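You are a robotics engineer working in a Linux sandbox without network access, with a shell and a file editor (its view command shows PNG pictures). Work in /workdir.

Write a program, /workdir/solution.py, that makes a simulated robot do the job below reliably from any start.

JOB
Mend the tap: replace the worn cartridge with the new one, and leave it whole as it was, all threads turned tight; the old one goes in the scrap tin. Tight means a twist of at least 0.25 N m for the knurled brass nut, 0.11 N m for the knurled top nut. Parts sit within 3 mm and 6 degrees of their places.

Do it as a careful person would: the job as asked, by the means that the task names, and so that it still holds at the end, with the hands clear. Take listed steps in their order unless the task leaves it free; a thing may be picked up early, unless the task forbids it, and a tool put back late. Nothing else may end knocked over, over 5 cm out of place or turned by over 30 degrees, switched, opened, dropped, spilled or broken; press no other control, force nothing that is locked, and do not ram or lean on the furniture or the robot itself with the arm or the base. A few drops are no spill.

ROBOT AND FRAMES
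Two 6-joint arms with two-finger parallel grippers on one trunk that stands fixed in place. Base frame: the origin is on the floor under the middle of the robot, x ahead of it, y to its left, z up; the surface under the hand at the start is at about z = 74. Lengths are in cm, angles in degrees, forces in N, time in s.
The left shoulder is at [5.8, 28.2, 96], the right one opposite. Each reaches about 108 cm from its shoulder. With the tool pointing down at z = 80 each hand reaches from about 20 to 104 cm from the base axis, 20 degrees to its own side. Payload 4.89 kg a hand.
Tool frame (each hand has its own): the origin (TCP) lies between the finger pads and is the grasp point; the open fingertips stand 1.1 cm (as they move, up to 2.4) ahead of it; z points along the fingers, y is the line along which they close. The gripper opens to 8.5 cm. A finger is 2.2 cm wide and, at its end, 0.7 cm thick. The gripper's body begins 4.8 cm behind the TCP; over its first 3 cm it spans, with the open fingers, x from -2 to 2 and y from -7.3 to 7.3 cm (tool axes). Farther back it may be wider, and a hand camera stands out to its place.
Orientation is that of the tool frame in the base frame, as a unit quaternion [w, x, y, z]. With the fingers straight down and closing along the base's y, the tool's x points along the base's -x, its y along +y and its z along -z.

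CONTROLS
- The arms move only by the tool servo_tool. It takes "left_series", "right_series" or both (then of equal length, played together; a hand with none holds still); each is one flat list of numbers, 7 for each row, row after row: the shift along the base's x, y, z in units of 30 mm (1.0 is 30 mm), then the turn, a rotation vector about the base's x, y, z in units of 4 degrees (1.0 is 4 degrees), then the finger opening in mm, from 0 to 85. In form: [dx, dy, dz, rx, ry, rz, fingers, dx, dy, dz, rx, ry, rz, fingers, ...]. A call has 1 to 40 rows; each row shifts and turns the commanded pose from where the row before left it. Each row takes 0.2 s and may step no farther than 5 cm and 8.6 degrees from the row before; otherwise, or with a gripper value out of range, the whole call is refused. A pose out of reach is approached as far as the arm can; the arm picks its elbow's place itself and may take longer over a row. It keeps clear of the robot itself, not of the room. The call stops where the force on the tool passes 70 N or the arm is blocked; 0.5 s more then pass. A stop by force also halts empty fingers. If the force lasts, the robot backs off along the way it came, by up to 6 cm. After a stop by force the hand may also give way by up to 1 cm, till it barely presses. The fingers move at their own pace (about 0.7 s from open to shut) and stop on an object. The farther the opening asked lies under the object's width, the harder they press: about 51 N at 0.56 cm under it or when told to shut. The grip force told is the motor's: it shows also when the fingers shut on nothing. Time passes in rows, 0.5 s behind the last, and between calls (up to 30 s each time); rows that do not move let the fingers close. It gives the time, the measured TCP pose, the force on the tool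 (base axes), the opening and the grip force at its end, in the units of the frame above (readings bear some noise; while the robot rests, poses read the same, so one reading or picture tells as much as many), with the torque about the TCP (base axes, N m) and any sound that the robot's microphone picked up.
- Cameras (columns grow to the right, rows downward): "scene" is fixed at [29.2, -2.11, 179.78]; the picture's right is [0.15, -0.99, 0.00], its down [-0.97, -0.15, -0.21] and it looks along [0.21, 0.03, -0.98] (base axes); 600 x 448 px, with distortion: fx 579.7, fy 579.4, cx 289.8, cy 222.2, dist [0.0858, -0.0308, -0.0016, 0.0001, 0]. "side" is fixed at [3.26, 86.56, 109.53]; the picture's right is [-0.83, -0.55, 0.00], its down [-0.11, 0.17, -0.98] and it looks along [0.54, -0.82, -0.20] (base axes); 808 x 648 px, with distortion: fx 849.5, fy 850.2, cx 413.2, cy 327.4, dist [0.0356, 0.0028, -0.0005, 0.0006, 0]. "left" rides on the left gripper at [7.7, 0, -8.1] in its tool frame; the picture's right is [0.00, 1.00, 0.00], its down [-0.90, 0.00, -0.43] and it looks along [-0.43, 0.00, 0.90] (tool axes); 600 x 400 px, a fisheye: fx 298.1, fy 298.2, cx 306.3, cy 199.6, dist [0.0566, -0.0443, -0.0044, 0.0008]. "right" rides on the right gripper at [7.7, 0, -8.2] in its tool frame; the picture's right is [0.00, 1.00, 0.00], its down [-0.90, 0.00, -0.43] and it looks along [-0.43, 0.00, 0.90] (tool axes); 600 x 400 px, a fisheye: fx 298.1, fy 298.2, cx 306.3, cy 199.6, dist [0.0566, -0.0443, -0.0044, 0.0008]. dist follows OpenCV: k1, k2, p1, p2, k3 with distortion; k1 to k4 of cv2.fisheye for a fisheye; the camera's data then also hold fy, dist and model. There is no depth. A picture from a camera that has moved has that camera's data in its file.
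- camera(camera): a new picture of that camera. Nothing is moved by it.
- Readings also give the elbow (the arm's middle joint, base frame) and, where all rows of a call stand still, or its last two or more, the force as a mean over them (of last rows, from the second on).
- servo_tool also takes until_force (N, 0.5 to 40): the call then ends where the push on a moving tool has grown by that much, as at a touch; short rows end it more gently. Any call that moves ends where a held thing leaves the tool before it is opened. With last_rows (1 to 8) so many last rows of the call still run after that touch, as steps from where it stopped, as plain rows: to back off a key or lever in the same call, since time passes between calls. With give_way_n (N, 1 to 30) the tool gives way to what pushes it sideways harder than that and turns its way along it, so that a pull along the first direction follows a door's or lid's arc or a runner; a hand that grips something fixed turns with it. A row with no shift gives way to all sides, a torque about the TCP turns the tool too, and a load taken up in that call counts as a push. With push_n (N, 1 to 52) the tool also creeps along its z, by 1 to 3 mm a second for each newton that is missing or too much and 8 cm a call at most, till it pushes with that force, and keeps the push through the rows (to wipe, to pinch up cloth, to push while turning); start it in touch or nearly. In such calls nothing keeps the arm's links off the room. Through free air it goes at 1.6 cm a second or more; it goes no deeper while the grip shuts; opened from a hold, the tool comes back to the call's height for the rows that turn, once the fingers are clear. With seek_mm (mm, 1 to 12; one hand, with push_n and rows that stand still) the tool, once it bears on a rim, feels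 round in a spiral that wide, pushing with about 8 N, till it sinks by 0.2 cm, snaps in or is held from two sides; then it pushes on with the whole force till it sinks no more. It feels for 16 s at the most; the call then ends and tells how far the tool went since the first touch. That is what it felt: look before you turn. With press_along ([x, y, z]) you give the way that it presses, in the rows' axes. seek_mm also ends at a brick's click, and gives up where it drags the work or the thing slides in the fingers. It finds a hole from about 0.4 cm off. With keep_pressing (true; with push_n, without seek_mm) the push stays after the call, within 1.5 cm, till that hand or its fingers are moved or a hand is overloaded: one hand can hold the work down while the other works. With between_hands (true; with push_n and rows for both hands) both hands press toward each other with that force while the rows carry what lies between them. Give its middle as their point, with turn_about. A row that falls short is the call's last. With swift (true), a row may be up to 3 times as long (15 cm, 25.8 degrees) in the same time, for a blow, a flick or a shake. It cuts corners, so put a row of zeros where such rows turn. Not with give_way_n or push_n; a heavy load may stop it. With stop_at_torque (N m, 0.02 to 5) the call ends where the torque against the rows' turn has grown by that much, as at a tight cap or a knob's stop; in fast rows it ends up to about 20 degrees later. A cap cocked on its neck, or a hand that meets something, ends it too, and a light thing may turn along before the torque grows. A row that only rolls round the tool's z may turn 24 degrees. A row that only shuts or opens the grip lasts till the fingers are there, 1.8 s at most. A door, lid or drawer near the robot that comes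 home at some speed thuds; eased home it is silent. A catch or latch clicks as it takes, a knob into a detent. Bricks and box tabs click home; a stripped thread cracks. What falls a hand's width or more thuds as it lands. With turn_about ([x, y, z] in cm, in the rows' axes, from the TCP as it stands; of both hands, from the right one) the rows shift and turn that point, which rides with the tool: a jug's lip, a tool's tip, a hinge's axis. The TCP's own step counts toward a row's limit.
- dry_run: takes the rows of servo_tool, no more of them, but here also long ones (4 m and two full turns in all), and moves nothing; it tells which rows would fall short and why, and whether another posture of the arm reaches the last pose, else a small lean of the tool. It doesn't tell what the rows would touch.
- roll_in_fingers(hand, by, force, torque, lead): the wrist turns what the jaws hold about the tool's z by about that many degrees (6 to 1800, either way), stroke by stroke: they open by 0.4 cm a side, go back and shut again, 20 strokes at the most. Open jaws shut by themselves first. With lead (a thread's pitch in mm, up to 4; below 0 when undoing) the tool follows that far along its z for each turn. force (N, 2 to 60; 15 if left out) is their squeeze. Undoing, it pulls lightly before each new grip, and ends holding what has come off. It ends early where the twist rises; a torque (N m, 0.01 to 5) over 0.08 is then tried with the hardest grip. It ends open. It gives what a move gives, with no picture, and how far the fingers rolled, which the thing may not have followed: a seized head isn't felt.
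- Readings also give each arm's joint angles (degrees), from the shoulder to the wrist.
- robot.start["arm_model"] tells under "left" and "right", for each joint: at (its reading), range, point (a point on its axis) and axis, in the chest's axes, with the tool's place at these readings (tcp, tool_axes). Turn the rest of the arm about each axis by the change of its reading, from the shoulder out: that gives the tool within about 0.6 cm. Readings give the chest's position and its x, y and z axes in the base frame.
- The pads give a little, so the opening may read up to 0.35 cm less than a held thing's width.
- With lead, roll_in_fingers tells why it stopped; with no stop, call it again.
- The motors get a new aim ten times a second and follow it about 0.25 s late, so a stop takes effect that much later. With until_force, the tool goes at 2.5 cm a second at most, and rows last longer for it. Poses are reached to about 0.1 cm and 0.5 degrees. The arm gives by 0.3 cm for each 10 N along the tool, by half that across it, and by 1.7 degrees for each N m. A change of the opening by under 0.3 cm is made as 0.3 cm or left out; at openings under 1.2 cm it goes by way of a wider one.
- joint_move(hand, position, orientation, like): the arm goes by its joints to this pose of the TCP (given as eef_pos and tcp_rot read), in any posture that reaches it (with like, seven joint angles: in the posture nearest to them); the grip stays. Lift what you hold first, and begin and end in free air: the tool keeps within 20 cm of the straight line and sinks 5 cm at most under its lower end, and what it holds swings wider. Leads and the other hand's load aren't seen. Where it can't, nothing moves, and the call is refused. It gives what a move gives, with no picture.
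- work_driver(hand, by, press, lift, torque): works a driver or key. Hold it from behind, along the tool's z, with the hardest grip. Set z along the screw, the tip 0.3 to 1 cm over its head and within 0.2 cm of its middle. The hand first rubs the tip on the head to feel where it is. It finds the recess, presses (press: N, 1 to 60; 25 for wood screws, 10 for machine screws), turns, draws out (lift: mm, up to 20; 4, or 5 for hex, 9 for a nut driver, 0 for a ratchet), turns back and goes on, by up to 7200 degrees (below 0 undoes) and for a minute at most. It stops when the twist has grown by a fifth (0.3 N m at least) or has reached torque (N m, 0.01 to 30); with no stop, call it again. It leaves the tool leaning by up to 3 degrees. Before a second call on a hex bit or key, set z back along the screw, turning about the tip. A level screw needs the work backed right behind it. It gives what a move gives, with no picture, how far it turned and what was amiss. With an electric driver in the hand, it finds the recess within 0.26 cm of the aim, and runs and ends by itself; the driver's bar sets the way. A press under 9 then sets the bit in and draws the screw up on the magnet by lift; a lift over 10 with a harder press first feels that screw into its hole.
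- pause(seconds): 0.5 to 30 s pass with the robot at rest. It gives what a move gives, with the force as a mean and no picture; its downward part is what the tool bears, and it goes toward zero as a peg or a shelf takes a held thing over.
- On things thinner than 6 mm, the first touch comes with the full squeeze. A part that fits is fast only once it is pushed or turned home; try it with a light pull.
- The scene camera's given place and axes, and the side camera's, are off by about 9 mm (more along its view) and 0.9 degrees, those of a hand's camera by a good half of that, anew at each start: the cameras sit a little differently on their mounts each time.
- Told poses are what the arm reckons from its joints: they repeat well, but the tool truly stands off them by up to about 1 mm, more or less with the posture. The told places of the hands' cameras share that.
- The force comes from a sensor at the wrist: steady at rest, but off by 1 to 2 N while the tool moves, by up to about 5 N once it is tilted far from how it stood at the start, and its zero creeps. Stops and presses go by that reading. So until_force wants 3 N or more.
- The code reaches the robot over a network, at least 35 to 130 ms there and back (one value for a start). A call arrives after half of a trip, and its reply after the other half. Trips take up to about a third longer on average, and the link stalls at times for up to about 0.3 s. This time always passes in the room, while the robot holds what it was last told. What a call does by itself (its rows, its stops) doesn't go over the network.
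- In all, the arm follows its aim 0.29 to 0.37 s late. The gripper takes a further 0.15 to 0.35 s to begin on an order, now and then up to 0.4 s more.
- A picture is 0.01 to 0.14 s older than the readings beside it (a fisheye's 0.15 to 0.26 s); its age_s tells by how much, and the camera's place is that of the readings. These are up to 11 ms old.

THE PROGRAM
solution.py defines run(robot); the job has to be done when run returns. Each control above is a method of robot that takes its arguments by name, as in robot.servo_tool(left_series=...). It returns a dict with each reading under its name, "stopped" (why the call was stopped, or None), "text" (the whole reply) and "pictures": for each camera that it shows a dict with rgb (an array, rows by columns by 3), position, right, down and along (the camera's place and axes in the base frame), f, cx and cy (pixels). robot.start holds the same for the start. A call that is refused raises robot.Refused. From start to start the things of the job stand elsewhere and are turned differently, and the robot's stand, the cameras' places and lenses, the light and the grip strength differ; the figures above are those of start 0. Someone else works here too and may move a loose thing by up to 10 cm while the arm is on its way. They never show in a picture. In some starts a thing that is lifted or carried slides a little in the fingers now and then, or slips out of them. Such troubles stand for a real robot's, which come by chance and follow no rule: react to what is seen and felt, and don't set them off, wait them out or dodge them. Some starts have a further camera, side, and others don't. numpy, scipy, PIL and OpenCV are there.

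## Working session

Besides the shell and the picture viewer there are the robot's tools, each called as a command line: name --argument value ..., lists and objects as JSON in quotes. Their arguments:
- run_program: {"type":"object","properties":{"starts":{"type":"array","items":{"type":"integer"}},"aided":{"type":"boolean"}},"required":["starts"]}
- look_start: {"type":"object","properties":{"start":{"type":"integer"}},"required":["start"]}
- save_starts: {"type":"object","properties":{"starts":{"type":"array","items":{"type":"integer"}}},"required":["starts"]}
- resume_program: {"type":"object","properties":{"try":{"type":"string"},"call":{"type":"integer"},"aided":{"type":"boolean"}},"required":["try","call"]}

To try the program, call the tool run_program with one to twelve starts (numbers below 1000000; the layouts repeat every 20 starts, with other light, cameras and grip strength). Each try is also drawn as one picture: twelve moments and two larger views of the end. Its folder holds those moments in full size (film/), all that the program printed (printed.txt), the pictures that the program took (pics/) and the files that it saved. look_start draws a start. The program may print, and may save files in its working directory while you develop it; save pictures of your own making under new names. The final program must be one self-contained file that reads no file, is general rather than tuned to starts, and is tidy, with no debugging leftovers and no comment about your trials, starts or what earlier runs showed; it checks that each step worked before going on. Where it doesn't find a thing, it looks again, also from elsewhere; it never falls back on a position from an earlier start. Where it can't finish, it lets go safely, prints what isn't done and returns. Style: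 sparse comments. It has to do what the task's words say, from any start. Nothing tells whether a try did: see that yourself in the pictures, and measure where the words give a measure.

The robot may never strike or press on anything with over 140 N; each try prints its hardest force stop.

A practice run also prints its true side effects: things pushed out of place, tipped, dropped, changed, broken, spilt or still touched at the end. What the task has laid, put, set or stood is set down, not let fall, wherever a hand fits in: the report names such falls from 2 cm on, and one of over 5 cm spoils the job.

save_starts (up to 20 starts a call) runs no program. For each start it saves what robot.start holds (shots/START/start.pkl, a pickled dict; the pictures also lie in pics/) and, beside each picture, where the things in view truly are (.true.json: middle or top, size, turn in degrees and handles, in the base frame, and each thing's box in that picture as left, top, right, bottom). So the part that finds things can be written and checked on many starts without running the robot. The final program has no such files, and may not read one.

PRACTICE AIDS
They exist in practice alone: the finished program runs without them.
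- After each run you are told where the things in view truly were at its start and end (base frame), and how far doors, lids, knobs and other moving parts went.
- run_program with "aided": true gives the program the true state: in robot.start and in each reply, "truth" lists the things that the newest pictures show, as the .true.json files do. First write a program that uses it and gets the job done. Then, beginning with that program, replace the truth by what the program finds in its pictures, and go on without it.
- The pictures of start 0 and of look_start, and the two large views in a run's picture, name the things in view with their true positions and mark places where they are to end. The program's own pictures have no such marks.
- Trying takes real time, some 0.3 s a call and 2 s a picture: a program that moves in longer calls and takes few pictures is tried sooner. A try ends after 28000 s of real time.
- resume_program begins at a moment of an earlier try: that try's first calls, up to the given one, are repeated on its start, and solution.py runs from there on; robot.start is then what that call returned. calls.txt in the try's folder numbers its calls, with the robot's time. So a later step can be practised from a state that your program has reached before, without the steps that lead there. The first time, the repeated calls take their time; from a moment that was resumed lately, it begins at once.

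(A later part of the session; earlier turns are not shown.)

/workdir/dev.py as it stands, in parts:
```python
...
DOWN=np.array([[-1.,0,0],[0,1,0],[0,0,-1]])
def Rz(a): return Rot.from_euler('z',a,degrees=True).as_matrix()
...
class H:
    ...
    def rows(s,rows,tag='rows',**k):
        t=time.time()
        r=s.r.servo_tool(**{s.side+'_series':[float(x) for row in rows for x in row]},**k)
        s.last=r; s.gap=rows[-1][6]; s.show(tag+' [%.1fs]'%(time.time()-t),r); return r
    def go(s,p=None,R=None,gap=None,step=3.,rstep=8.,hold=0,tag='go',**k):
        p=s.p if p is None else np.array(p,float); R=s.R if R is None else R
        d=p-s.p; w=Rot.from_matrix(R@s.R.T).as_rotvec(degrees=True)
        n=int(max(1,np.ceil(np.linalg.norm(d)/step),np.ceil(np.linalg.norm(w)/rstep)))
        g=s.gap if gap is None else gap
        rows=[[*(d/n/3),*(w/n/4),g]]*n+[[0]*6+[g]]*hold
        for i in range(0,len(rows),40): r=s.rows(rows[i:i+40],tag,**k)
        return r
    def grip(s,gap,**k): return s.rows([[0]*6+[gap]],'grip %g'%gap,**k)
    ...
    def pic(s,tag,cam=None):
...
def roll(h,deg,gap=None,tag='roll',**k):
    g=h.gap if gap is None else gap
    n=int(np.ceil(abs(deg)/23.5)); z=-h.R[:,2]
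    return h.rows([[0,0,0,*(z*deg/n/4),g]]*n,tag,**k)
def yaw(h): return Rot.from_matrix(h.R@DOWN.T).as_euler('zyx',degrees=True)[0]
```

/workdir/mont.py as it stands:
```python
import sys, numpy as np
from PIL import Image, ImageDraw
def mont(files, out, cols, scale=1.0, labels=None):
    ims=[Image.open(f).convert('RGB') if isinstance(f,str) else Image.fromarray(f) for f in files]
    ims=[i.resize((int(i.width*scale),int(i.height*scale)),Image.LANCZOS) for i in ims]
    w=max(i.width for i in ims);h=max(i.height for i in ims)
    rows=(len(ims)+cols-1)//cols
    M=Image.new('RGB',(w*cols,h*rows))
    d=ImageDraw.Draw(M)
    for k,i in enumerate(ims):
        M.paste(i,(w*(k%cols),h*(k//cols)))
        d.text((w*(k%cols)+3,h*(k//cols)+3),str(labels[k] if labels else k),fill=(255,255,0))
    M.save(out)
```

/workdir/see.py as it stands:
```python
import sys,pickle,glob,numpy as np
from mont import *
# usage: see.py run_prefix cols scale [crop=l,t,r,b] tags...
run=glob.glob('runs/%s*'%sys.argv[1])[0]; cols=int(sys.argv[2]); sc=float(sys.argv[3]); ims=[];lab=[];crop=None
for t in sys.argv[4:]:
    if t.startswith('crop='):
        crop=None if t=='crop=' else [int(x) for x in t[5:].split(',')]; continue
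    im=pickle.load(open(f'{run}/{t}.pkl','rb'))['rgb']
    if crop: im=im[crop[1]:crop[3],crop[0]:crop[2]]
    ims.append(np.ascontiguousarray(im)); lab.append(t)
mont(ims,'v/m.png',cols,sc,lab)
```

resume_program --try "007_start0" --call 244 --aided true

```text
start 0: the program ran to its end; ended at 451 s after 69 calls; force stops 0; side effects: tap nut is still touched; picture: runs/008_start0/film.png
truly, at the start (base frame, cm): new cartridge middle [46.3, 0.2, 78.6], turned 37.0 degrees; chrome handle middle [54.8, 3.0, 86.0], turned -90.0 degrees; chrome dome middle [58.0, 3.0, 83.3], turned -90.0 degrees; knurled top nut middle [58.0, 3.0, 87.7], turned -90.0 degrees; scrap tin top [52.0, -14.5, 74.4], turned -90.0 degrees; wall lamp plug middle [74.8, 36.2, 112.2], turned -90.0 degrees; leaflet middle [63.9, 31.2, 88.3], turned -100.0 degrees; wall lamp cord middle [74.5, 29.5, 134.3]; teal mailer left inner wall middle [55.6, -28.2, 74.1], turned to 0.0 degrees (shut 90.0, open 0.0); teal mailer left wall top middle [55.6, -31.4, 74.1], turned to 0.0 degrees (shut 90.0, open 0.0); teal mailer left outer wall middle [55.6, -34.7, 74.1], turned to -0.0 degrees (shut 90.0, open 0.0); teal mailer left front ear middle [47.1, -35.5, 74.1], turned to -0.0 degrees (shut 90.0, open 0.0); scrap tin middle [52.0, -14.5, 75.4], turned -90.0 degrees; teal mailer left back ear middle [64.1, -35.5, 74.1], turned to 0.0 degrees (shut 90.0, open 0.0); teal mailer middle [55.6, -47.0, 74.1], turned -90.0 degrees; teal mailer front wall middle [47.0, -47.0, 74.1], turned to 0.0 degrees (shut 90.0, open 0.0)
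truly, at the end (base frame, cm): new cartridge middle [57.9, 3.0, 83.2], turned -89.0 degrees; red pressure ring middle [58.0, 3.1, 83.3], turned -90.0 degrees; chrome handle middle [47.7, 22.0, 74.9], turned -90.0 degrees; knurled brass nut middle [58.0, 3.0, 83.5], turned -90.0 degrees; chrome dome middle [65.1, -18.0, 75.5], turned -90.0 degrees; knurled top nut middle [64.0, -8.0, 74.8], turned -150.0 degrees; worn cartridge middle [51.8, -14.5, 79.0], turned -90.0 degrees; scrap tin top [52.0, -14.5, 74.4], turned -90.0 degrees; wall lamp plug middle [74.8, 36.2, 112.2], turned -90.0 degrees; scrap tin middle [52.0, -14.5, 75.4], turned -90.0 degrees; leaflet middle [63.9, 31.2, 88.3], turned -100.0 degrees; wall lamp cord middle [74.5, 29.5, 134.3]; teal mailer left inner wall middle [55.6, -28.2, 74.1], turned to 0.0 degrees (shut 90.0, open 0.0); teal mailer left wall top middle [55.6, -31.4, 74.1], turned to 0.0 degrees (shut 90.0, open 0.0); teal mailer left outer wall middle [55.6, -34.7, 74.1], turned to -0.0 degrees (shut 90.0, open 0.0); teal mailer left back ear middle [64.1, -35.5, 74.1], turned to 0.0 degrees (shut 90.0, open 0.0)
truly, parts that move: teal mailer left inner wall turns from 90 (shut) to 0 (open) degrees: 0 at the start, 0 to 0 on the way, 0 at the end; teal mailer left wall top turns from 90 (shut) to 0 (open) degrees: 0 at the start, 0 to 0 on the way, 0 at the end; teal mailer left outer wall turns from 90 (shut) to 0 (open) degrees: -0 at the start, -0 to -0 on the way, -0 at the end; teal mailer left front ear turns from 90 (shut) to 0 (open) degrees: -0 at the start, -0 to -0 on the way, -0 at the end; teal mailer left back ear turns from 90 (shut) to 0 (open) degrees: 0 at the start, 0 to 0 on the way, 0 at the end; teal mailer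 front wall turns from 90 (shut) to 0 (open) degrees: 0 at the start, 0 to 0 on the way, 0 at the end; teal mailer left lid wing turns from 90 (shut) to 0 (open) degrees: 0 at the start, 0 to 0 on the way, 0 at the end
was asked; the commanded pose now lies on the row's line, as far along as the tool got"]
pic g12 [1.2s] 
       {'name': 'red pressure ring', 'centre': [58.0, 3.1, 83.5], 'size': [3.3, 3.3, 1.0], 'yaw': -90.0, 'tilt': 0, 'foot_top_z': [83.0, 84.0]}
grip 45 [1.7s] t 428.8 p [58.01, 3.06, 85.09] zyx [-0.11  0.   -0.  ] F [0.5, 0.0, 0.2] T [-0.01, 0.06, 0.02] gap 4.52 0.2 stop None pics []
go [1.1s] t 430.1 p [58.04, 3.01, 92.03] zyx [ 0.34  0.23 -0.  ] F [0.4, 0.1, -0.2] T [-0.02, 0.04, 0.0] gap 4.52 0.0 stop None pics []
pic g13 [1.2s] 
       {'name': 'red pressure ring', 'centre': [58.0, 3.1, 83.3], 'size': [3.3, 3.3, 1.0], 'yaw': -90.0, 'tilt': 1, 'foot_top_z': [82.8, 83.9]}
go [2.3s] t 433.2 p [64.94, -27.14, 92.01] zyx [-0.11  0.23 -0.11] F [0.4, 0.5, -0.2] T [-0.07, 0.07, 0.0] gap 6.52 0.0 stop None pics []
go [1.8s] t 435.5 p [65.0, -27.06, 76.44] zyx [-0.11  0.   -0.11] F [0.4, 0.3, -0.2] T [-0.05, 0.05, -0.01] gap 6.52 0.0 stop None pics []
grip 42 [2.7s] t 437.4 p [64.99, -27.06, 76.44] zyx [-0.11  0.   -0.23] F [0.4, 0.5, 0.2] T [-0.08, 0.05, -0.01] gap 4.8 49.0 stop None pics []
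pic g14 [1.2s] 
       {'name': 'knurled brass nut', 'centre': [65.0, -27.0, 75.1], 'size': [4.7, 4.7, 2.1], 'yaw': 150.0, 'tilt': 0, 'foot_top_z': [74.0, 76.1]}
go [2.9s] t 439.4 p [65.01, -27.13, 91.97] zyx [-0.11  0.   -0.23] F [0.7, 0.3, -1.3] T [-0.03, 0.08, -0.02] gap 4.8 48.8 stop None pics []
go [4.4s] t 442.4 p [58.01, 2.96, 91.94] zyx [-0.11 -0.    0.11] F [0.4, 0.0, -1.2] T [-0.01, 0.03, -0.01] gap 4.8 48.9 stop None pics []
go [6.3s] t 446.7 p [58.0, 2.99, 88.03] zyx [ 1.199e+02  1.100e-01 -2.000e-01] F [0.3, 0.2, -0.7] T [-0.03, 0.03, 0.0] gap 4.8 49.0 stop None pics []
pic g15 [1.2s] 
       {'name': 'knurled brass nut', 'centre': [58.0, 3.0, 86.6], 'size': [4.7, 4.7, 2.1], 'yaw': -90.0, 'tilt': 0, 'foot_top_z': [85.6, 87.7]}
go [6.8s] t 451.1 p [57.99, 2.99, 84.92] zyx [ 1.1984e+02  1.1000e-01 -2.0000e-01] F [0.5, 0.1, 0.4] T [0.01, 0.04, 0.02] gap 4.8 49.3 stop stopped in row 18 (right hand): the force on the tool changed by as much as was asked; the commanded pose now lies on the row's line, as far along as the tool got pics []
     ["stopped in row 18 (right hand): the force on the tool changed by as much as was asked; the commanded pose now lies on the row's line, as far along as the tool got"]
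pic g16 [1.1s] 
       {'name': 'knurled brass nut', 'centre': [58.0, 3.0, 83.5], 'size': [4.7, 4.7, 2.1], 'yaw': -90.0, 'tilt': 0, 'foot_top_z': [82.4, 84.5]}
```

```bash
cd /workdir; cat runs/008_start0/printed.txt | cut -c1-150 | grep -v "^pic\|stopped in row .* commanded"; python3 see.py 008 3 1.0 g0 g2 g4 g6 g8 g9 g11 g13 g16
```

```text
go [2.7s] t 361.3 p [46.35, 0.1, 91.97] zyx [39.01 -0.15 -0.07] F [0.2, 0.0, 0.0] T [0.04, 0.03, 0.0] gap 3.84 0.1 stop None pics []
go [1.9s] t 363.2 p [46.26, 0.15, 81.08] zyx [39.15 -0.11  0.04] F [-0.9, -0.5, 0.2] T [-0.03, 0.02, 0.04] gap 3.84 0.4 stop None pics []
       {'name': 'new cartridge', 'centre': [46.3, 0.2, 78.6], 'size': [3.5, 3.8, 9.3], 'yaw': 37.0, 'tilt': 0, 'foot_top_z': [74.0, 83.3]}
       {'name': 'red pressure ring', 'centre': [47.1, 12.0, 74.5], 'size': [3.3, 3.3, 1.0], 'yaw': -90.0, 'tilt': 0, 'foot_top_z': [74.0, 75.0]}
       {'name': 'chrome handle', 'centre': [47.7, 22.0, 74.9], 'size': [4.0, 10.5, 1.8], 'yaw': -90.0, 'tilt': 0, 'foot_top_z': [74.0, 75.8]}
       {'name': 'knurled brass nut', 'centre': [65.0, -27.1, 75.0], 'size': [4.7, 4.7, 2.1], 'yaw': 150.0, 'tilt': 0, 'foot_top_z': [74.0, 76.1]}
       {'name': 'chrome dome', 'centre': [65.1, -18.0, 75.5], 'size': [5.4, 5.4, 3.0], 'yaw': -90.0, 'tilt': 0, 'foot_top_z': [74.0, 77.1]}
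       {'name': 'knurled top nut', 'centre': [64.0, -8.0, 74.8], 'size': [2.5, 2.5, 1.5], 'yaw': -150.0, 'tilt': 0, 'foot_top_z': [74.0, 75.5]}
       {'name': 'worn cartridge', 'centre': [51.8, -14.5, 79.0], 'size': [3.5, 3.8, 9.3], 'yaw': -90.0, 'tilt': 0, 'foot_top_z': [74.4, 83.7]}
       {'name': 'scrap tin', 'centre': [52.0, -14.5, 75.4], 'size': [11.5, 11.5, 2.8], 'yaw': -90.0, 'tilt': 0, 'foot_top_z': [74.0, 76.8]}
grip 20 [2.5s] t 365.2 p [46.24, 0.16, 81.13] zyx [39.15 -0.11  0.04] F [-0.6, -0.1, 3.1] T [-0.03, 0.02, 0.02] gap 2.4 24.5 stop None pics []
       {'name': 'new cartridge', 'centre': [46.4, 0.1, 78.7], 'size': [3.5, 3.8, 9.3], 'yaw': 36.0, 'tilt': 0, 'foot_top_z': [74.0, 83.3]}
go [1.8s] t 366.5 p [46.25, 0.14, 81.85] zyx [39.26  0.14 -0.29] F [-2.6, -2.0, -3.4] T [-0.08, 0.05, 0.05] gap 2.4 24.0 stop None pics []
go [2.3s] t 368.1 p [44.56, -3.41, 82.13] zyx [39.15 -0.11  0.04] F [0.2, 0.5, -0.5] T [-0.08, 0.05, -0.02] gap 2.4 24.0 stop None pics []
roll [2.8s] t 370.1 p [44.53, -3.4, 82.06] zyx [-88.05  -0.4    0.25] F [0.3, 0.1, -0.6] T [-0.01, 0.03, -0.03] gap 2.4 24.9 stop None pics []
go [2.6s] t 371.8 p [44.59, -3.41, 81.15] zyx [-87.89  -0.4    0.25] F [0.7, 0.2, 0.0] T [0.01, 0.06, 0.01] gap 2.4 24.2 stop stopped in row 5 (right 
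grip 45 [1.1s] t 373.1 p [44.58, -3.4, 81.15] zyx [-87.89  -0.4    0.25] F [0.5, -0.1, -0.1] T [0.04, 0.07, 0.01] gap 4.48 0.1 stop None pics []
go [0.9s] t 374.4 p [44.45, -3.56, 90.01] zyx [-87.89  -0.48   0.33] F [0.3, -0.1, -0.5] T [0.01, 0.04, -0.01] gap 4.48 0.1 stop None pics []
roll [1.0s] t 375.9 p [44.51, -3.59, 89.98] zyx [ 0.12 -0.46  0.34] F [0.3, 0.0, -0.3] T [0.01, 0.04, 0.0] gap 4.48 0.1 stop None pics []
       {'name': 'new cartridge', 'centre': [44.5, -3.4, 78.6], 'size': [3.5, 3.8, 9.3], 'yaw': -91.0, 'tilt': 0, 'foot_top_z': [74.0, 83.3]}
go [0.6s] t 376.9 p [44.46, -3.39, 90.02] zyx [-1.15 -0.11 -0.34] F [0.2, -0.1, -0.1] T [0.04, 0.04, -0.02] gap 4.48 0.1 stop None pics []
go [1.1s] t 378.6 p [44.52, -3.32, 81.1] zyx [-1.15 -0.11 -0.23] F [0.4, -0.2, 0.5] T [0.03, 0.05, 0.0] gap 4.48 0.0 stop None pics []
grip 18 [1.5s] t 380.1 p [44.51, -3.32, 81.11] zyx [-1.15 -0.11 -0.23] F [0.3, -0.1, 0.5] T [0.02, 0.03, 0.01] gap 2.4 38.2 stop None pics []
       {'name': 'new cartridge', 'centre': [44.5, -3.3, 78.7], 'size': [3.5, 3.8, 9.3], 'yaw': -91.0, 'tilt': 0, 'foot_top_z': [74.0, 83.3]}
go [2.1s] t 381.7 p [44.47, -3.48, 91.94] zyx [-1.15 -0.11 -0.34] F [0.4, -0.1, -0.8] T [0.02, 0.05, 0.0] gap 2.4 38.4 stop None pics []
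go [2.5s] t 383.6 p [58.09, 3.0, 92.08] zyx [-0.11  0.11  0.11] F [-0.1, -0.5, -0.6] T [0.09, -0.03, -0.01] gap 2.4 37.9 stop None pics []
       {'name': 'new cartridge', 'centre': [58.1, 3.1, 89.6], 'size': [3.5, 3.8, 9.3], 'yaw': -90.0, 'tilt': 0, 'foot_top_z': [84.9, 94.3]}
go [2.0s] t 385.1 p [57.96, 3.0, 90.3] zyx [ 0.34 -0.46  0.12] F [0.4, 0.0, -0.4] T [-0.01, 0.03, 0.0] gap 2.4 38.2 stop None pics []
       {'name': 'new cartridge', 'centre': [58.0, 3.0, 87.9], 'size': [3.5, 3.8, 9.3], 'yaw': -89.0, 'tilt': 0, 'foot_top_z': [83.2, 92.5]}
rows [1.6s] t 386.5 p [57.95, 3.0, 89.97] zyx [ 0.34 -0.46  0.12] F [0.4, -0.1, -0.4] T [0.01, 0.06, -0.02] gap 2.4 38.0 stop None pics []
rows [1.4s] t 387.8 p [57.95, 3.01, 89.66] zyx [ 0.34 -0.46  0.12] F [0.4, 0.0, -0.1] T [0.02, 0.04, -0.01] gap 2.4 38.7 stop None pics []
rows [1.5s] t 389.1 p [57.95, 3.0, 89.4] zyx [ 0.46 -0.23  0.12] F [-1.1, -0.4, -0.2] T [-0.05, 0.13, 0.02] gap 2.4 38.6 stop None pics []
rows [1.8s] t 390.4 p [57.92, 3.0, 89.09] zyx [ 0.46 -0.34  0.12] F [-0.1, 0.1, 0.0] T [-0.04, 0.07, 0.01] gap 2.4 38.6 stop None pics []
rows [1.9s] t 391.7 p [57.98, 3.0, 88.75] zyx [ 0.46 -0.11  0.12] F [-2.1, -0.6, -0.4] T [-0.01, 0.18, 0.02] gap 2.4 38.4 stop None pics []
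rows [1.7s] t 393.0 p [57.94, 2.99, 88.53] zyx [ 0.46 -0.34  0.  ] F [-1.4, -2.5, 1.8] T [-0.08, 0.08, 0.01] gap 2.4 38.7 stop None pics []
rows [1.6s] t 394.3 p [57.94, 2.98, 88.53] zyx [ 0.46 -0.34  0.  ] F [-2.4, -1.1, 6.0] T [-0.08, 0.1, 0.03] gap 2.4 38.6 stop None pics []
rows [1.9s] t 395.6 p [57.96, 2.98, 88.42] zyx [ 0.46 -0.34  0.12] F [-3.3, -2.0, 10.8] T [-0.09, 0.21, 0.03] gap 2.4 38.1 stop None pics []
rows [1.8s] t 396.9 p [57.99, 2.99, 88.14] zyx [ 0.34 -0.46  0.12] F [-3.0, -1.8, 10.3] T [-0.11, 0.2, 0.03] gap 2.4 39.2 stop None pics []
rows [1.8s] t 398.2 p [57.99, 2.98, 87.85] zyx [ 0.34 -0.34  0.12] F [-3.5, -1.9, 11.1] T [-0.12, 0.19, 0.02] gap 2.4 38.8 stop None pics []
rows [1.8s] t 399.5 p [57.99, 3.01, 87.67] zyx [ 0.34 -0.34  0.12] F [-3.8, -2.4, 13.3] T [-0.11, 0.19, 0.02] gap 2.4 38.5 stop None pics []
rows [1.9s] t 400.9 p [58.01, 3.0, 87.34] zyx [ 0.34 -0.34  0.12] F [-3.9, -2.3, 13.7] T [-0.13, 0.2, 0.0] gap 2.4 38.3 stop None pics []
rows [1.8s] t 402.1 p [57.98, 3.0, 87.01] zyx [ 0.46 -0.34  0.12] F [-4.1, -2.2, 13.3] T [-0.13, 0.18, 0.02] gap 2.4 38.1 stop None pics []
rows [2.0s] t 403.4 p [57.98, 3.0, 86.7] zyx [ 0.46 -0.34  0.12] F [-4.0, -2.4, 13.4] T [-0.1, 0.2, 0.0] gap 2.4 39.0 stop None pics []
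rows [2.0s] t 404.8 p [57.98, 2.98, 86.39] zyx [ 0.46 -0.34  0.12] F [-3.8, -2.4, 13.0] T [-0.03, 0.12, 0.0] gap 2.4 38.3 stop None pics []
rows [1.7s] t 406.1 p [57.99, 2.98, 86.08] zyx [ 0.46 -0.34  0.12] F [-3.5, -2.1, 12.9] T [-0.06, 0.13, 0.0] gap 2.4 38.7 stop None pics []
       {'name': 'new cartridge', 'centre': [57.9, 3.0, 83.6], 'size': [3.5, 3.8, 9.3], 'yaw': -89.0, 'tilt': 2, 'foot_top_z': [78.9, 88.3]}
go [5.6s] t 409.5 p [58.02, 2.99, 85.21] zyx [ 0.46 -0.46  0.12] F [-0.7, -0.4, 0.9] T [-0.01, 0.06, -0.01] gap 2.4 38.6 stop stopped in row 11 (right
       {'name': 'new cartridge', 'centre': [57.9, 3.0, 83.2], 'size': [3.5, 3.8, 9.3], 'yaw': -89.0, 'tilt': 1, 'foot_top_z': [78.5, 87.9]}
grip 45 [1.6s] t 410.9 p [57.93, 3.09, 85.21] zyx [ 0.46 -0.46  0.12] F [0.3, 0.3, -0.2] T [-0.03, 0.03, 0.01] gap 4.56 0.1 stop None pics []
go [1.0s] t 412.3 p [58.01, 2.97, 91.93] zyx [-0.11  0.   -0.  ] F [0.4, 0.0, -0.5] T [0.01, 0.05, 0.0] gap 4.56 0.0 stop None pics []
go [1.3s] t 414.2 p [47.09, 12.03, 92.02] zyx [-0.23 -0.11 -0.11] F [-0.1, -0.2, -0.3] T [0.02, -0.03, 0.01] gap 5.04 0.0 stop None pics []
go [1.7s] t 416.5 p [47.12, 12.02, 76.47] zyx [-0.11  0.   -0.  ] F [0.7, 0.4, 0.1] T [-0.06, 0.1, 0.02] gap 5.04 0.0 stop None pics []
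grip 30 [1.7s] t 418.0 p [47.12, 12.01, 76.48] zyx [-0.11  0.   -0.  ] F [0.6, 0.1, -0.2] T [-0.03, 0.09, 0.01] gap 3.28 19.4 stop None pics []
go [3.6s] t 420.0 p [47.09, 11.98, 92.06] zyx [-0.11  0.   -0.  ] F [1.0, 0.2, -0.8] T [-0.04, 0.13, -0.01] gap 3.28 19.5 stop None pics []
go [2.9s] t 421.7 p [58.02, 2.94, 92.02] zyx [-0.11  0.   -0.  ] F [0.2, 0.5, -0.2] T [-0.07, 0.03, 0.01] gap 3.28 18.8 stop None pics []
go [2.4s] t 423.2 p [58.03, 3.06, 87.73] zyx [-0.11  0.   -0.  ] F [0.3, 0.0, 0.1] T [0.0, 0.03, 0.02] gap 3.28 19.4 stop None pics []
       {'name': 'red pressure ring', 'centre': [58.0, 3.1, 86.1], 'size': [3.3, 3.3, 1.0], 'yaw': -90.0, 'tilt': 0, 'foot_top_z': [85.6, 86.6]}
go [7.0s] t 427.4 p [58.01, 3.07, 85.09] zyx [-0.11  0.   -0.  ] F [0.6, 0.4, 0.8] T [-0.02, 0.04, 0.01] gap 3.28 19.7 stop stopped in row 17 (right h
       {'name': 'red pressure ring', 'centre': [58.0, 3.1, 83.5], 'size': [3.3, 3.3, 1.0], 'yaw': -90.0, 'tilt': 0, 'foot_top_z': [83.0, 84.0]}
grip 45 [1.7s] t 428.8 p [58.01, 3.06, 85.09] zyx [-0.11  0.   -0.  ] F [0.5, 0.0, 0.2] T [-0.01, 0.06, 0.02] gap 4.52 0.2 stop None pics []
go [1.1s] t 430.1 p [58.04, 3.01, 92.03] zyx [ 0.34  0.23 -0.  ] F [0.4, 0.1, -0.2] T [-0.02, 0.04, 0.0] gap 4.52 0.0 stop None pics []
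       {'name': 'red pressure ring', 'centre': [58.0, 3.1, 83.3], 'size': [3.3, 3.3, 1.0], 'yaw': -90.0, 'tilt': 1, 'foot_top_z': [82.8, 83.9]}
go [2.3s] t 433.2 p [64.94, -27.14, 92.01] zyx [-0.11  0.23 -0.11] F [0.4, 0.5, -0.2] T [-0.07, 0.07, 0.0] gap 6.52 0.0 stop None pics []
go [1.8s] t 435.5 p [65.0, -27.06, 76.44] zyx [-0.11  0.   -0.11] F [0.4, 0.3, -0.2] T [-0.05, 0.05, -0.01] gap 6.52 0.0 stop None pics []
grip 42 [2.7s] t 437.4 p [64.99, -27.06, 76.44] zyx [-0.11  0.   -0.23] F [0.4, 0.5, 0.2] T [-0.08, 0.05, -0.01] gap 4.8 49.0 stop None pics []
       {'name': 'knurled brass nut', 'centre': [65.0, -27.0, 75.1], 'size': [4.7, 4.7, 2.1], 'yaw': 150.0, 'tilt': 0, 'foot_top_z': [74.0, 76.1]}
go [2.9s] t 439.4 p [65.01, -27.13, 91.97] zyx [-0.11  0.   -0.23] F [0.7, 0.3, -1.3] T [-0.03, 0.08, -0.02] gap 4.8 48.8 stop None pics []
go [4.4s] t 442.4 p [58.01, 2.96, 91.94] zyx [-0.11 -0.    0.11] F [0.4, 0.0, -1.2] T [-0.01, 0.03, -0.01] gap 4.8 48.9 stop None pics []
go [6.3s] t 446.7 p [58.0, 2.99, 88.03] zyx [ 1.199e+02  1.100e-01 -2.000e-01] F [0.3, 0.2, -0.7] T [-0.03, 0.03, 0.0] gap 4.8 49.0 stop None pics []
       {'name': 'knurled brass nut', 'centre': [58.0, 3.0, 86.6], 'size': [4.7, 4.7, 2.1], 'yaw': -90.0, 'tilt': 0, 'foot_top_z': [85.6, 87.7]}
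go [6.8s] t 451.1 p [57.99, 2.99, 84.92] zyx [ 1.1984e+02  1.1000e-01 -2.0000e-01] F [0.5, 0.1, 0.4] T [0.01, 0.04, 0.02] gap 4.8 49.3 stop stopped in
       {'name': 'knurled brass nut', 'centre': [58.0, 3.0, 83.5], 'size': [4.7, 4.7, 2.1], 'yaw': -90.0, 'tilt': 0, 'foot_top_z': [82.4, 84.5]}
```

View /workdir/v/m.png

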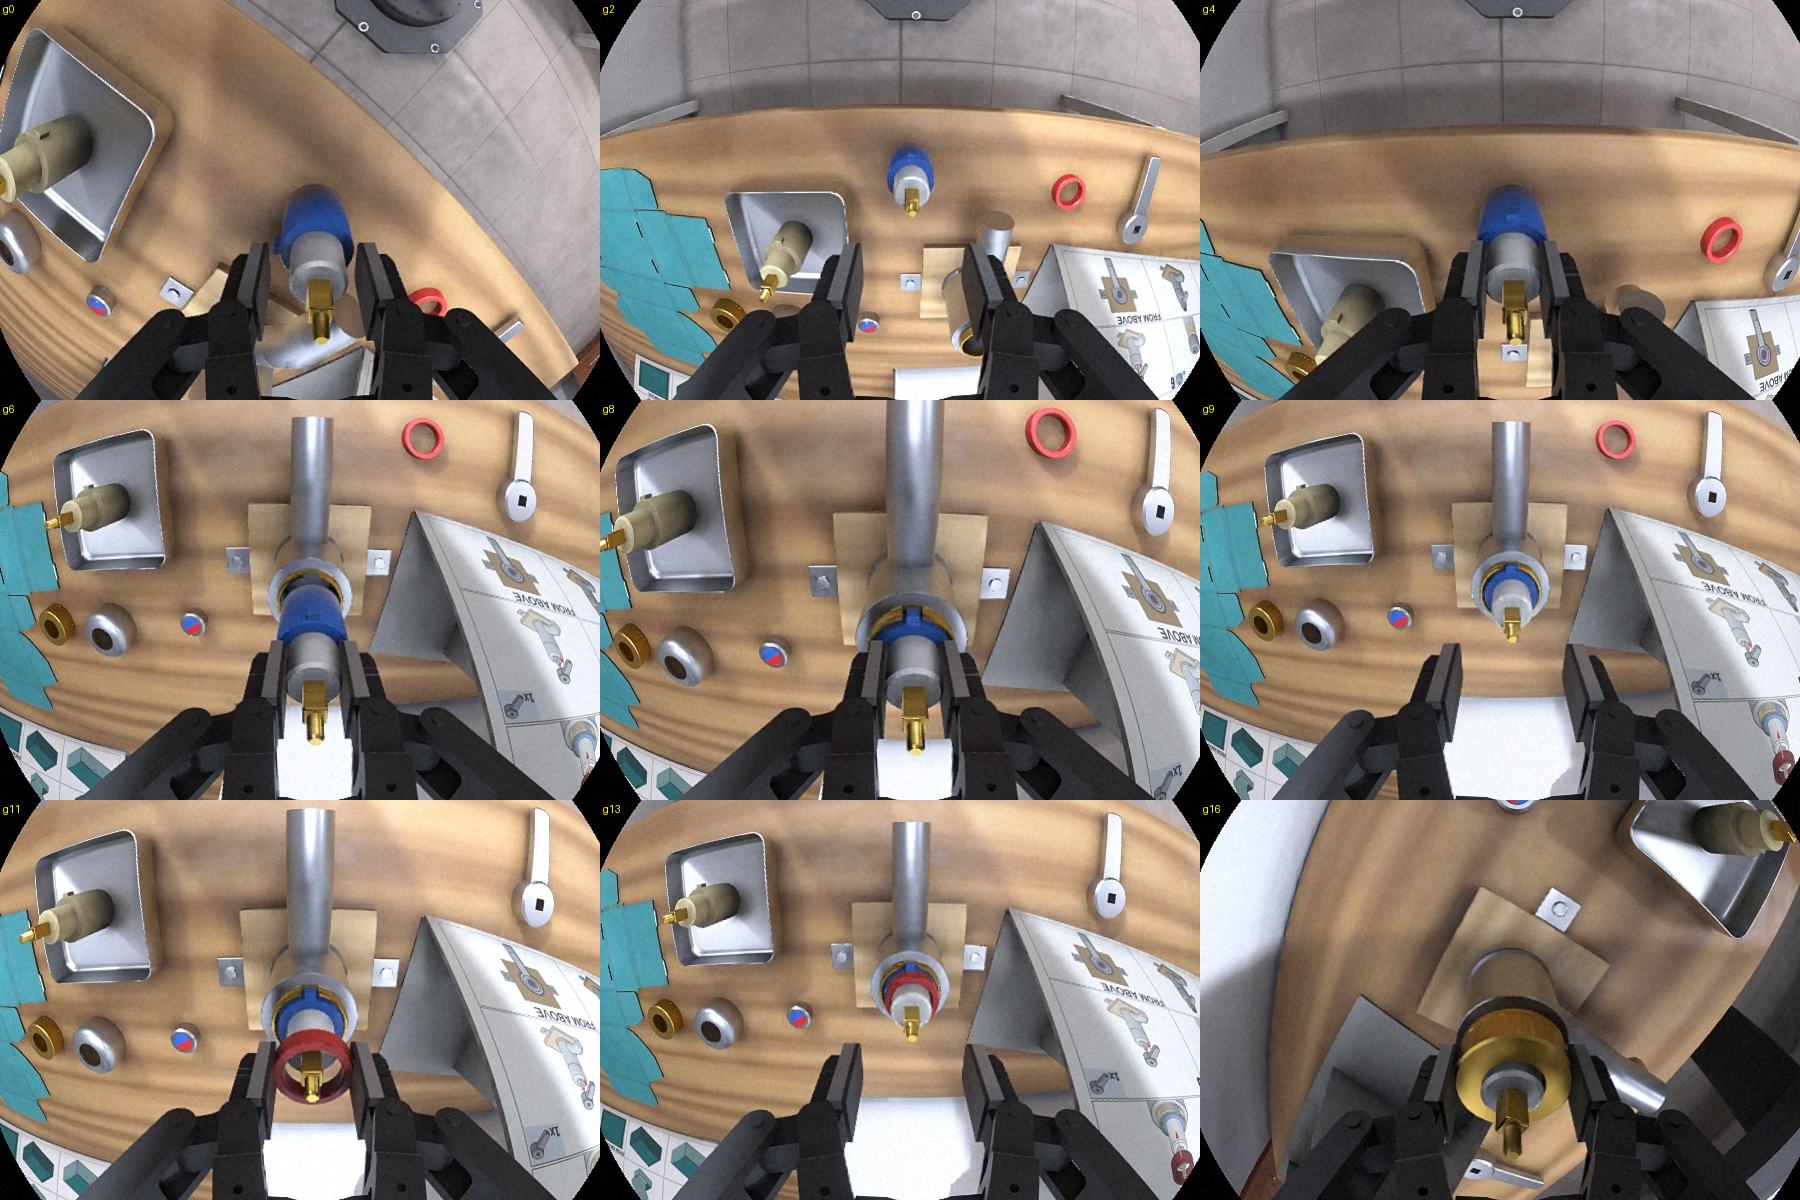

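```bash
cd /workdir && cat dev.py > solution.py; cat >> solution.py <<'E'
def run(robot):
    h=H(robot,'right',gap=42)
    z=84.8
    h.go([58,3,z],hold=1)
    for i in range(14):
        if i<7:
            r=roll(h,-120,stop_at_torque=0.15)
        else:
            for k in range(30):
                r=h.rows([[0,0,0,0,0,-1,42]]*1+[[0]*6+[42]]*0,'step')
                if abs(r['right_wrist_torque'][2])>0.45: break
        h.pic('h%d'%i)
        if r['stopped'] or abs(r['right_wrist_torque'][2])>0.45: break
        h.grip(56); roll(h,120-yaw(h)); z-=0.05
        h.go([58,3,z],Rz(120)@DOWN); h.grip(42)
    h.grip(60); h.go([58,3,92]); roll(h,-yaw(h)); h.pic('h20')
E
```

```text
(no output)
```

resume_program --try "008_start0" --call 313 --aided true

```text
start 0: the program ran to its end; ended at 588 s after 121 calls; force stops 0; side effects: none; picture: runs/009_start0/film.png
truly, at the start (base frame, cm): new cartridge middle [46.3, 0.2, 78.6], turned 37.0 degrees; chrome handle middle [54.8, 3.0, 86.0], turned -90.0 degrees; chrome dome middle [58.0, 3.0, 83.3], turned -90.0 degrees; knurled top nut middle [58.0, 3.0, 87.7], turned -90.0 degrees; scrap tin top [52.0, -14.5, 74.4], turned -90.0 degrees; wall lamp plug middle [74.8, 36.2, 112.2], turned -90.0 degrees; leaflet middle [63.9, 31.2, 88.3], turned -100.0 degrees; wall lamp cord middle [74.5, 29.5, 134.3]; teal mailer left inner wall middle [55.6, -28.2, 74.1], turned to 0.0 degrees (shut 90.0, open 0.0); teal mailer left wall top middle [55.6, -31.4, 74.1], turned to 0.0 degrees (shut 90.0, open 0.0); teal mailer left outer wall middle [55.6, -34.7, 74.1], turned to -0.0 degrees (shut 90.0, open 0.0); teal mailer left front ear middle [47.1, -35.5, 74.1], turned to -0.0 degrees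 (shut 90.0, open 0.0); scrap tin middle [52.0, -14.5, 75.4], turned -90.0 degrees; teal mailer left back ear middle [64.1, -35.5, 74.1], turned to 0.0 degrees (shut 90.0, open 0.0); teal mailer middle [55.6, -47.0, 74.1], turned -90.0 degrees; teal mailer front wall middle [47.0, -47.0, 74.1], turned to 0.0 degrees (shut 90.0, open 0.0)
truly, at the end (base frame, cm): new cartridge middle [57.9, 3.0, 83.1], turned -90.0 degrees; red pressure ring middle [58.0, 3.1, 83.3], turned -93.0 degrees; chrome handle middle [47.7, 22.0, 74.9], turned -90.0 degrees; knurled brass nut middle [58.0, 3.0, 83.0], turned -94.0 degrees; chrome dome middle [65.1, -18.0, 75.5], turned -90.0 degrees; knurled top nut middle [64.0, -8.0, 74.8], turned -150.0 degrees; worn cartridge middle [51.8, -14.5, 79.0], turned -90.0 degrees; scrap tin top [52.0, -14.5, 74.4], turned -90.0 degrees; wall lamp plug middle [74.8, 36.2, 112.2], turned -90.0 degrees; scrap tin middle [52.0, -14.5, 75.4], turned -90.0 degrees; leaflet middle [63.9, 31.2, 88.3], turned -100.0 degrees; wall lamp cord middle [74.5, 29.5, 134.3]; teal mailer left inner wall middle [55.6, -28.2, 74.1], turned to 0.0 degrees (shut 90.0, open 0.0); teal mailer left wall top middle [55.6, -31.4, 74.1], turned to 0.0 degrees (shut 90.0, open 0.0); teal mailer left outer wall middle [55.6, -34.7, 74.1], turned to -0.0 degrees (shut 90.0, open 0.0); teal mailer left back ear middle [64.1, -35.5, 74.1], turned to 0.0 degrees (shut 90.0, open 0.0)
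truly, parts that move: teal mailer left inner wall turns from 90 (shut) to 0 (open) degrees: 0 at the start, 0 to 0 on the way, 0 at the end; teal mailer left wall top turns from 90 (shut) to 0 (open) degrees: 0 at the start, 0 to 0 on the way, 0 at the end; teal mailer left outer wall turns from 90 (shut) to 0 (open) degrees: -0 at the start, -0 to -0 on the way, -0 at the end; teal mailer left front ear turns from 90 (shut) to 0 (open) degrees: -0 at the start, -0 to -0 on the way, -0 at the end; teal mailer left back ear turns from 90 (shut) to 0 (open) degrees: 0 at the start, 0 to 0 on the way, 0 at the end; teal mailer front wall turns from 90 (shut) to 0 (open) degrees: 0 at the start, 0 to 0 on the way, 0 at the end; teal mailer left lid wing turns from 90 (shut) to 0 (open) degrees: 0 at the start, 0 to 0 on the way, 0 at the end
ep [3.3s] t 572.3 p [58.07, 2.98, 84.38] zyx [ 4.01 -0.36 -0.33] F [1.5, -3.3, -0.3] T [-0.27, 0.12, 0.13] gap 4.72 38.3 stop None pics []
step [2.9s] t 573.2 p [58.06, 2.94, 84.39] zyx [ 0.23 -0.46 -0.23] F [1.2, -3.0, -0.3] T [-0.6, 0.04, 0.22] gap 4.72 38.4 stop None pics []
pic h8 [1.4s] 
       {'name': 'new cartridge', 'centre': [57.9, 3.0, 83.1], 'size': [3.5, 3.8, 9.3], 'yaw': -89.0, 'tilt': 0, 'foot_top_z': [78.5, 87.8]}
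       {'name': 'red pressure ring', 'centre': [58.0, 3.1, 83.3], 'size': [3.3, 3.3, 1.0], 'yaw': -93.0, 'tilt': 0, 'foot_top_z': [82.8, 83.8]}
       {'name': 'knurled brass nut', 'centre': [58.0, 3.0, 83.0], 'size': [4.7, 4.7, 2.1], 'yaw': -90.0, 'tilt': 0, 'foot_top_z': [82.0, 84.1]}
grip 56 [4.1s] t 575.3 p [58.06, 2.94, 84.39] zyx [-0.   -0.34 -0.23] F [0.5, 0.2, -0.4] T [-0.03, 0.08, 0.01] gap 5.64 0.0 stop None pics []
roll [1.6s] t 577.2 p [58.02, 3.06, 84.41] zyx [ 1.199e+02 -3.000e-02 -4.100e-01] F [0.4, 0.2, -0.6] T [-0.03, 0.04, 0.01] gap 5.64 0.1 stop None pics []
go [1.0s] t 578.1 p [57.99, 2.98, 84.41] zyx [119.74   0.    -0.  ] F [-0.1, 0.2, -0.2] T [-0.04, -0.02, 0.01] gap 5.64 0.0 stop None pics []
grip 42 [4.8s] t 580.4 p [57.98, 2.95, 84.41] zyx [ 1.1959e+02 -2.6000e-01 -2.0000e-02] F [-1.3, -0.1, 1.1] T [-0.14, 0.23, -0.08] gap 4.8 49.2 stop None pics []
step [2.4s] t 581.3 p [57.98, 2.95, 84.41] zyx [ 1.164e+02 -1.600e-01  4.000e-02] F [-0.2, 0.5, 0.0] T [-0.08, -0.01, 0.21] gap 4.76 48.8 stop None pics []
step [2.5s] t 582.2 p [57.98, 2.95, 84.41] zyx [112.43  -0.19  -0.13] F [-0.1, 0.2, -0.2] T [0.09, -0.34, 0.37] gap 4.72 46.9 stop None pics []
step [2.5s] t 583.1 p [57.98, 2.96, 84.41] zyx [108.96  -0.19  -0.13] F [0.5, 0.3, 0.7] T [-0.11, 0.23, 0.56] gap 4.72 47.1 stop None pics []
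pic h9 [1.5s] 
       {'name': 'new cartridge', 'centre': [57.9, 3.0, 83.1], 'size': [3.5, 3.8, 9.3], 'yaw': -90.0, 'tilt': 0, 'foot_top_z': [78.5, 87.8]}
       {'name': 'knurled brass nut', 'centre': [58.0, 3.0, 83.0], 'size': [4.7, 4.7, 2.1], 'yaw': -94.0, 'tilt': 0, 'foot_top_z': [82.0, 84.1]}
grip 60 [2.9s] t 584.5 p [57.98, 2.96, 84.4] zyx [107.82  -0.19  -0.14] F [0.5, 0.1, 0.0] T [-0.01, 0.06, 0.0] gap 6.04 0.0 stop None pics []
go [1.3s] t 585.9 p [58.01, 2.98, 91.95] zyx [107.82  -0.19  -0.14] F [0.3, 0.5, -0.7] T [-0.07, 0.05, -0.01] gap 6.04 0.0 stop None pics []
roll [1.5s] t 587.6 p [58.08, 2.98, 91.95] zyx [-0.23 -0.11 -0.  ] F [0.1, -0.1, -0.6] T [0.02, 0.02, 0.0] gap 6.04 0.0 stop None pics []
pic h20 [1.1s]
```

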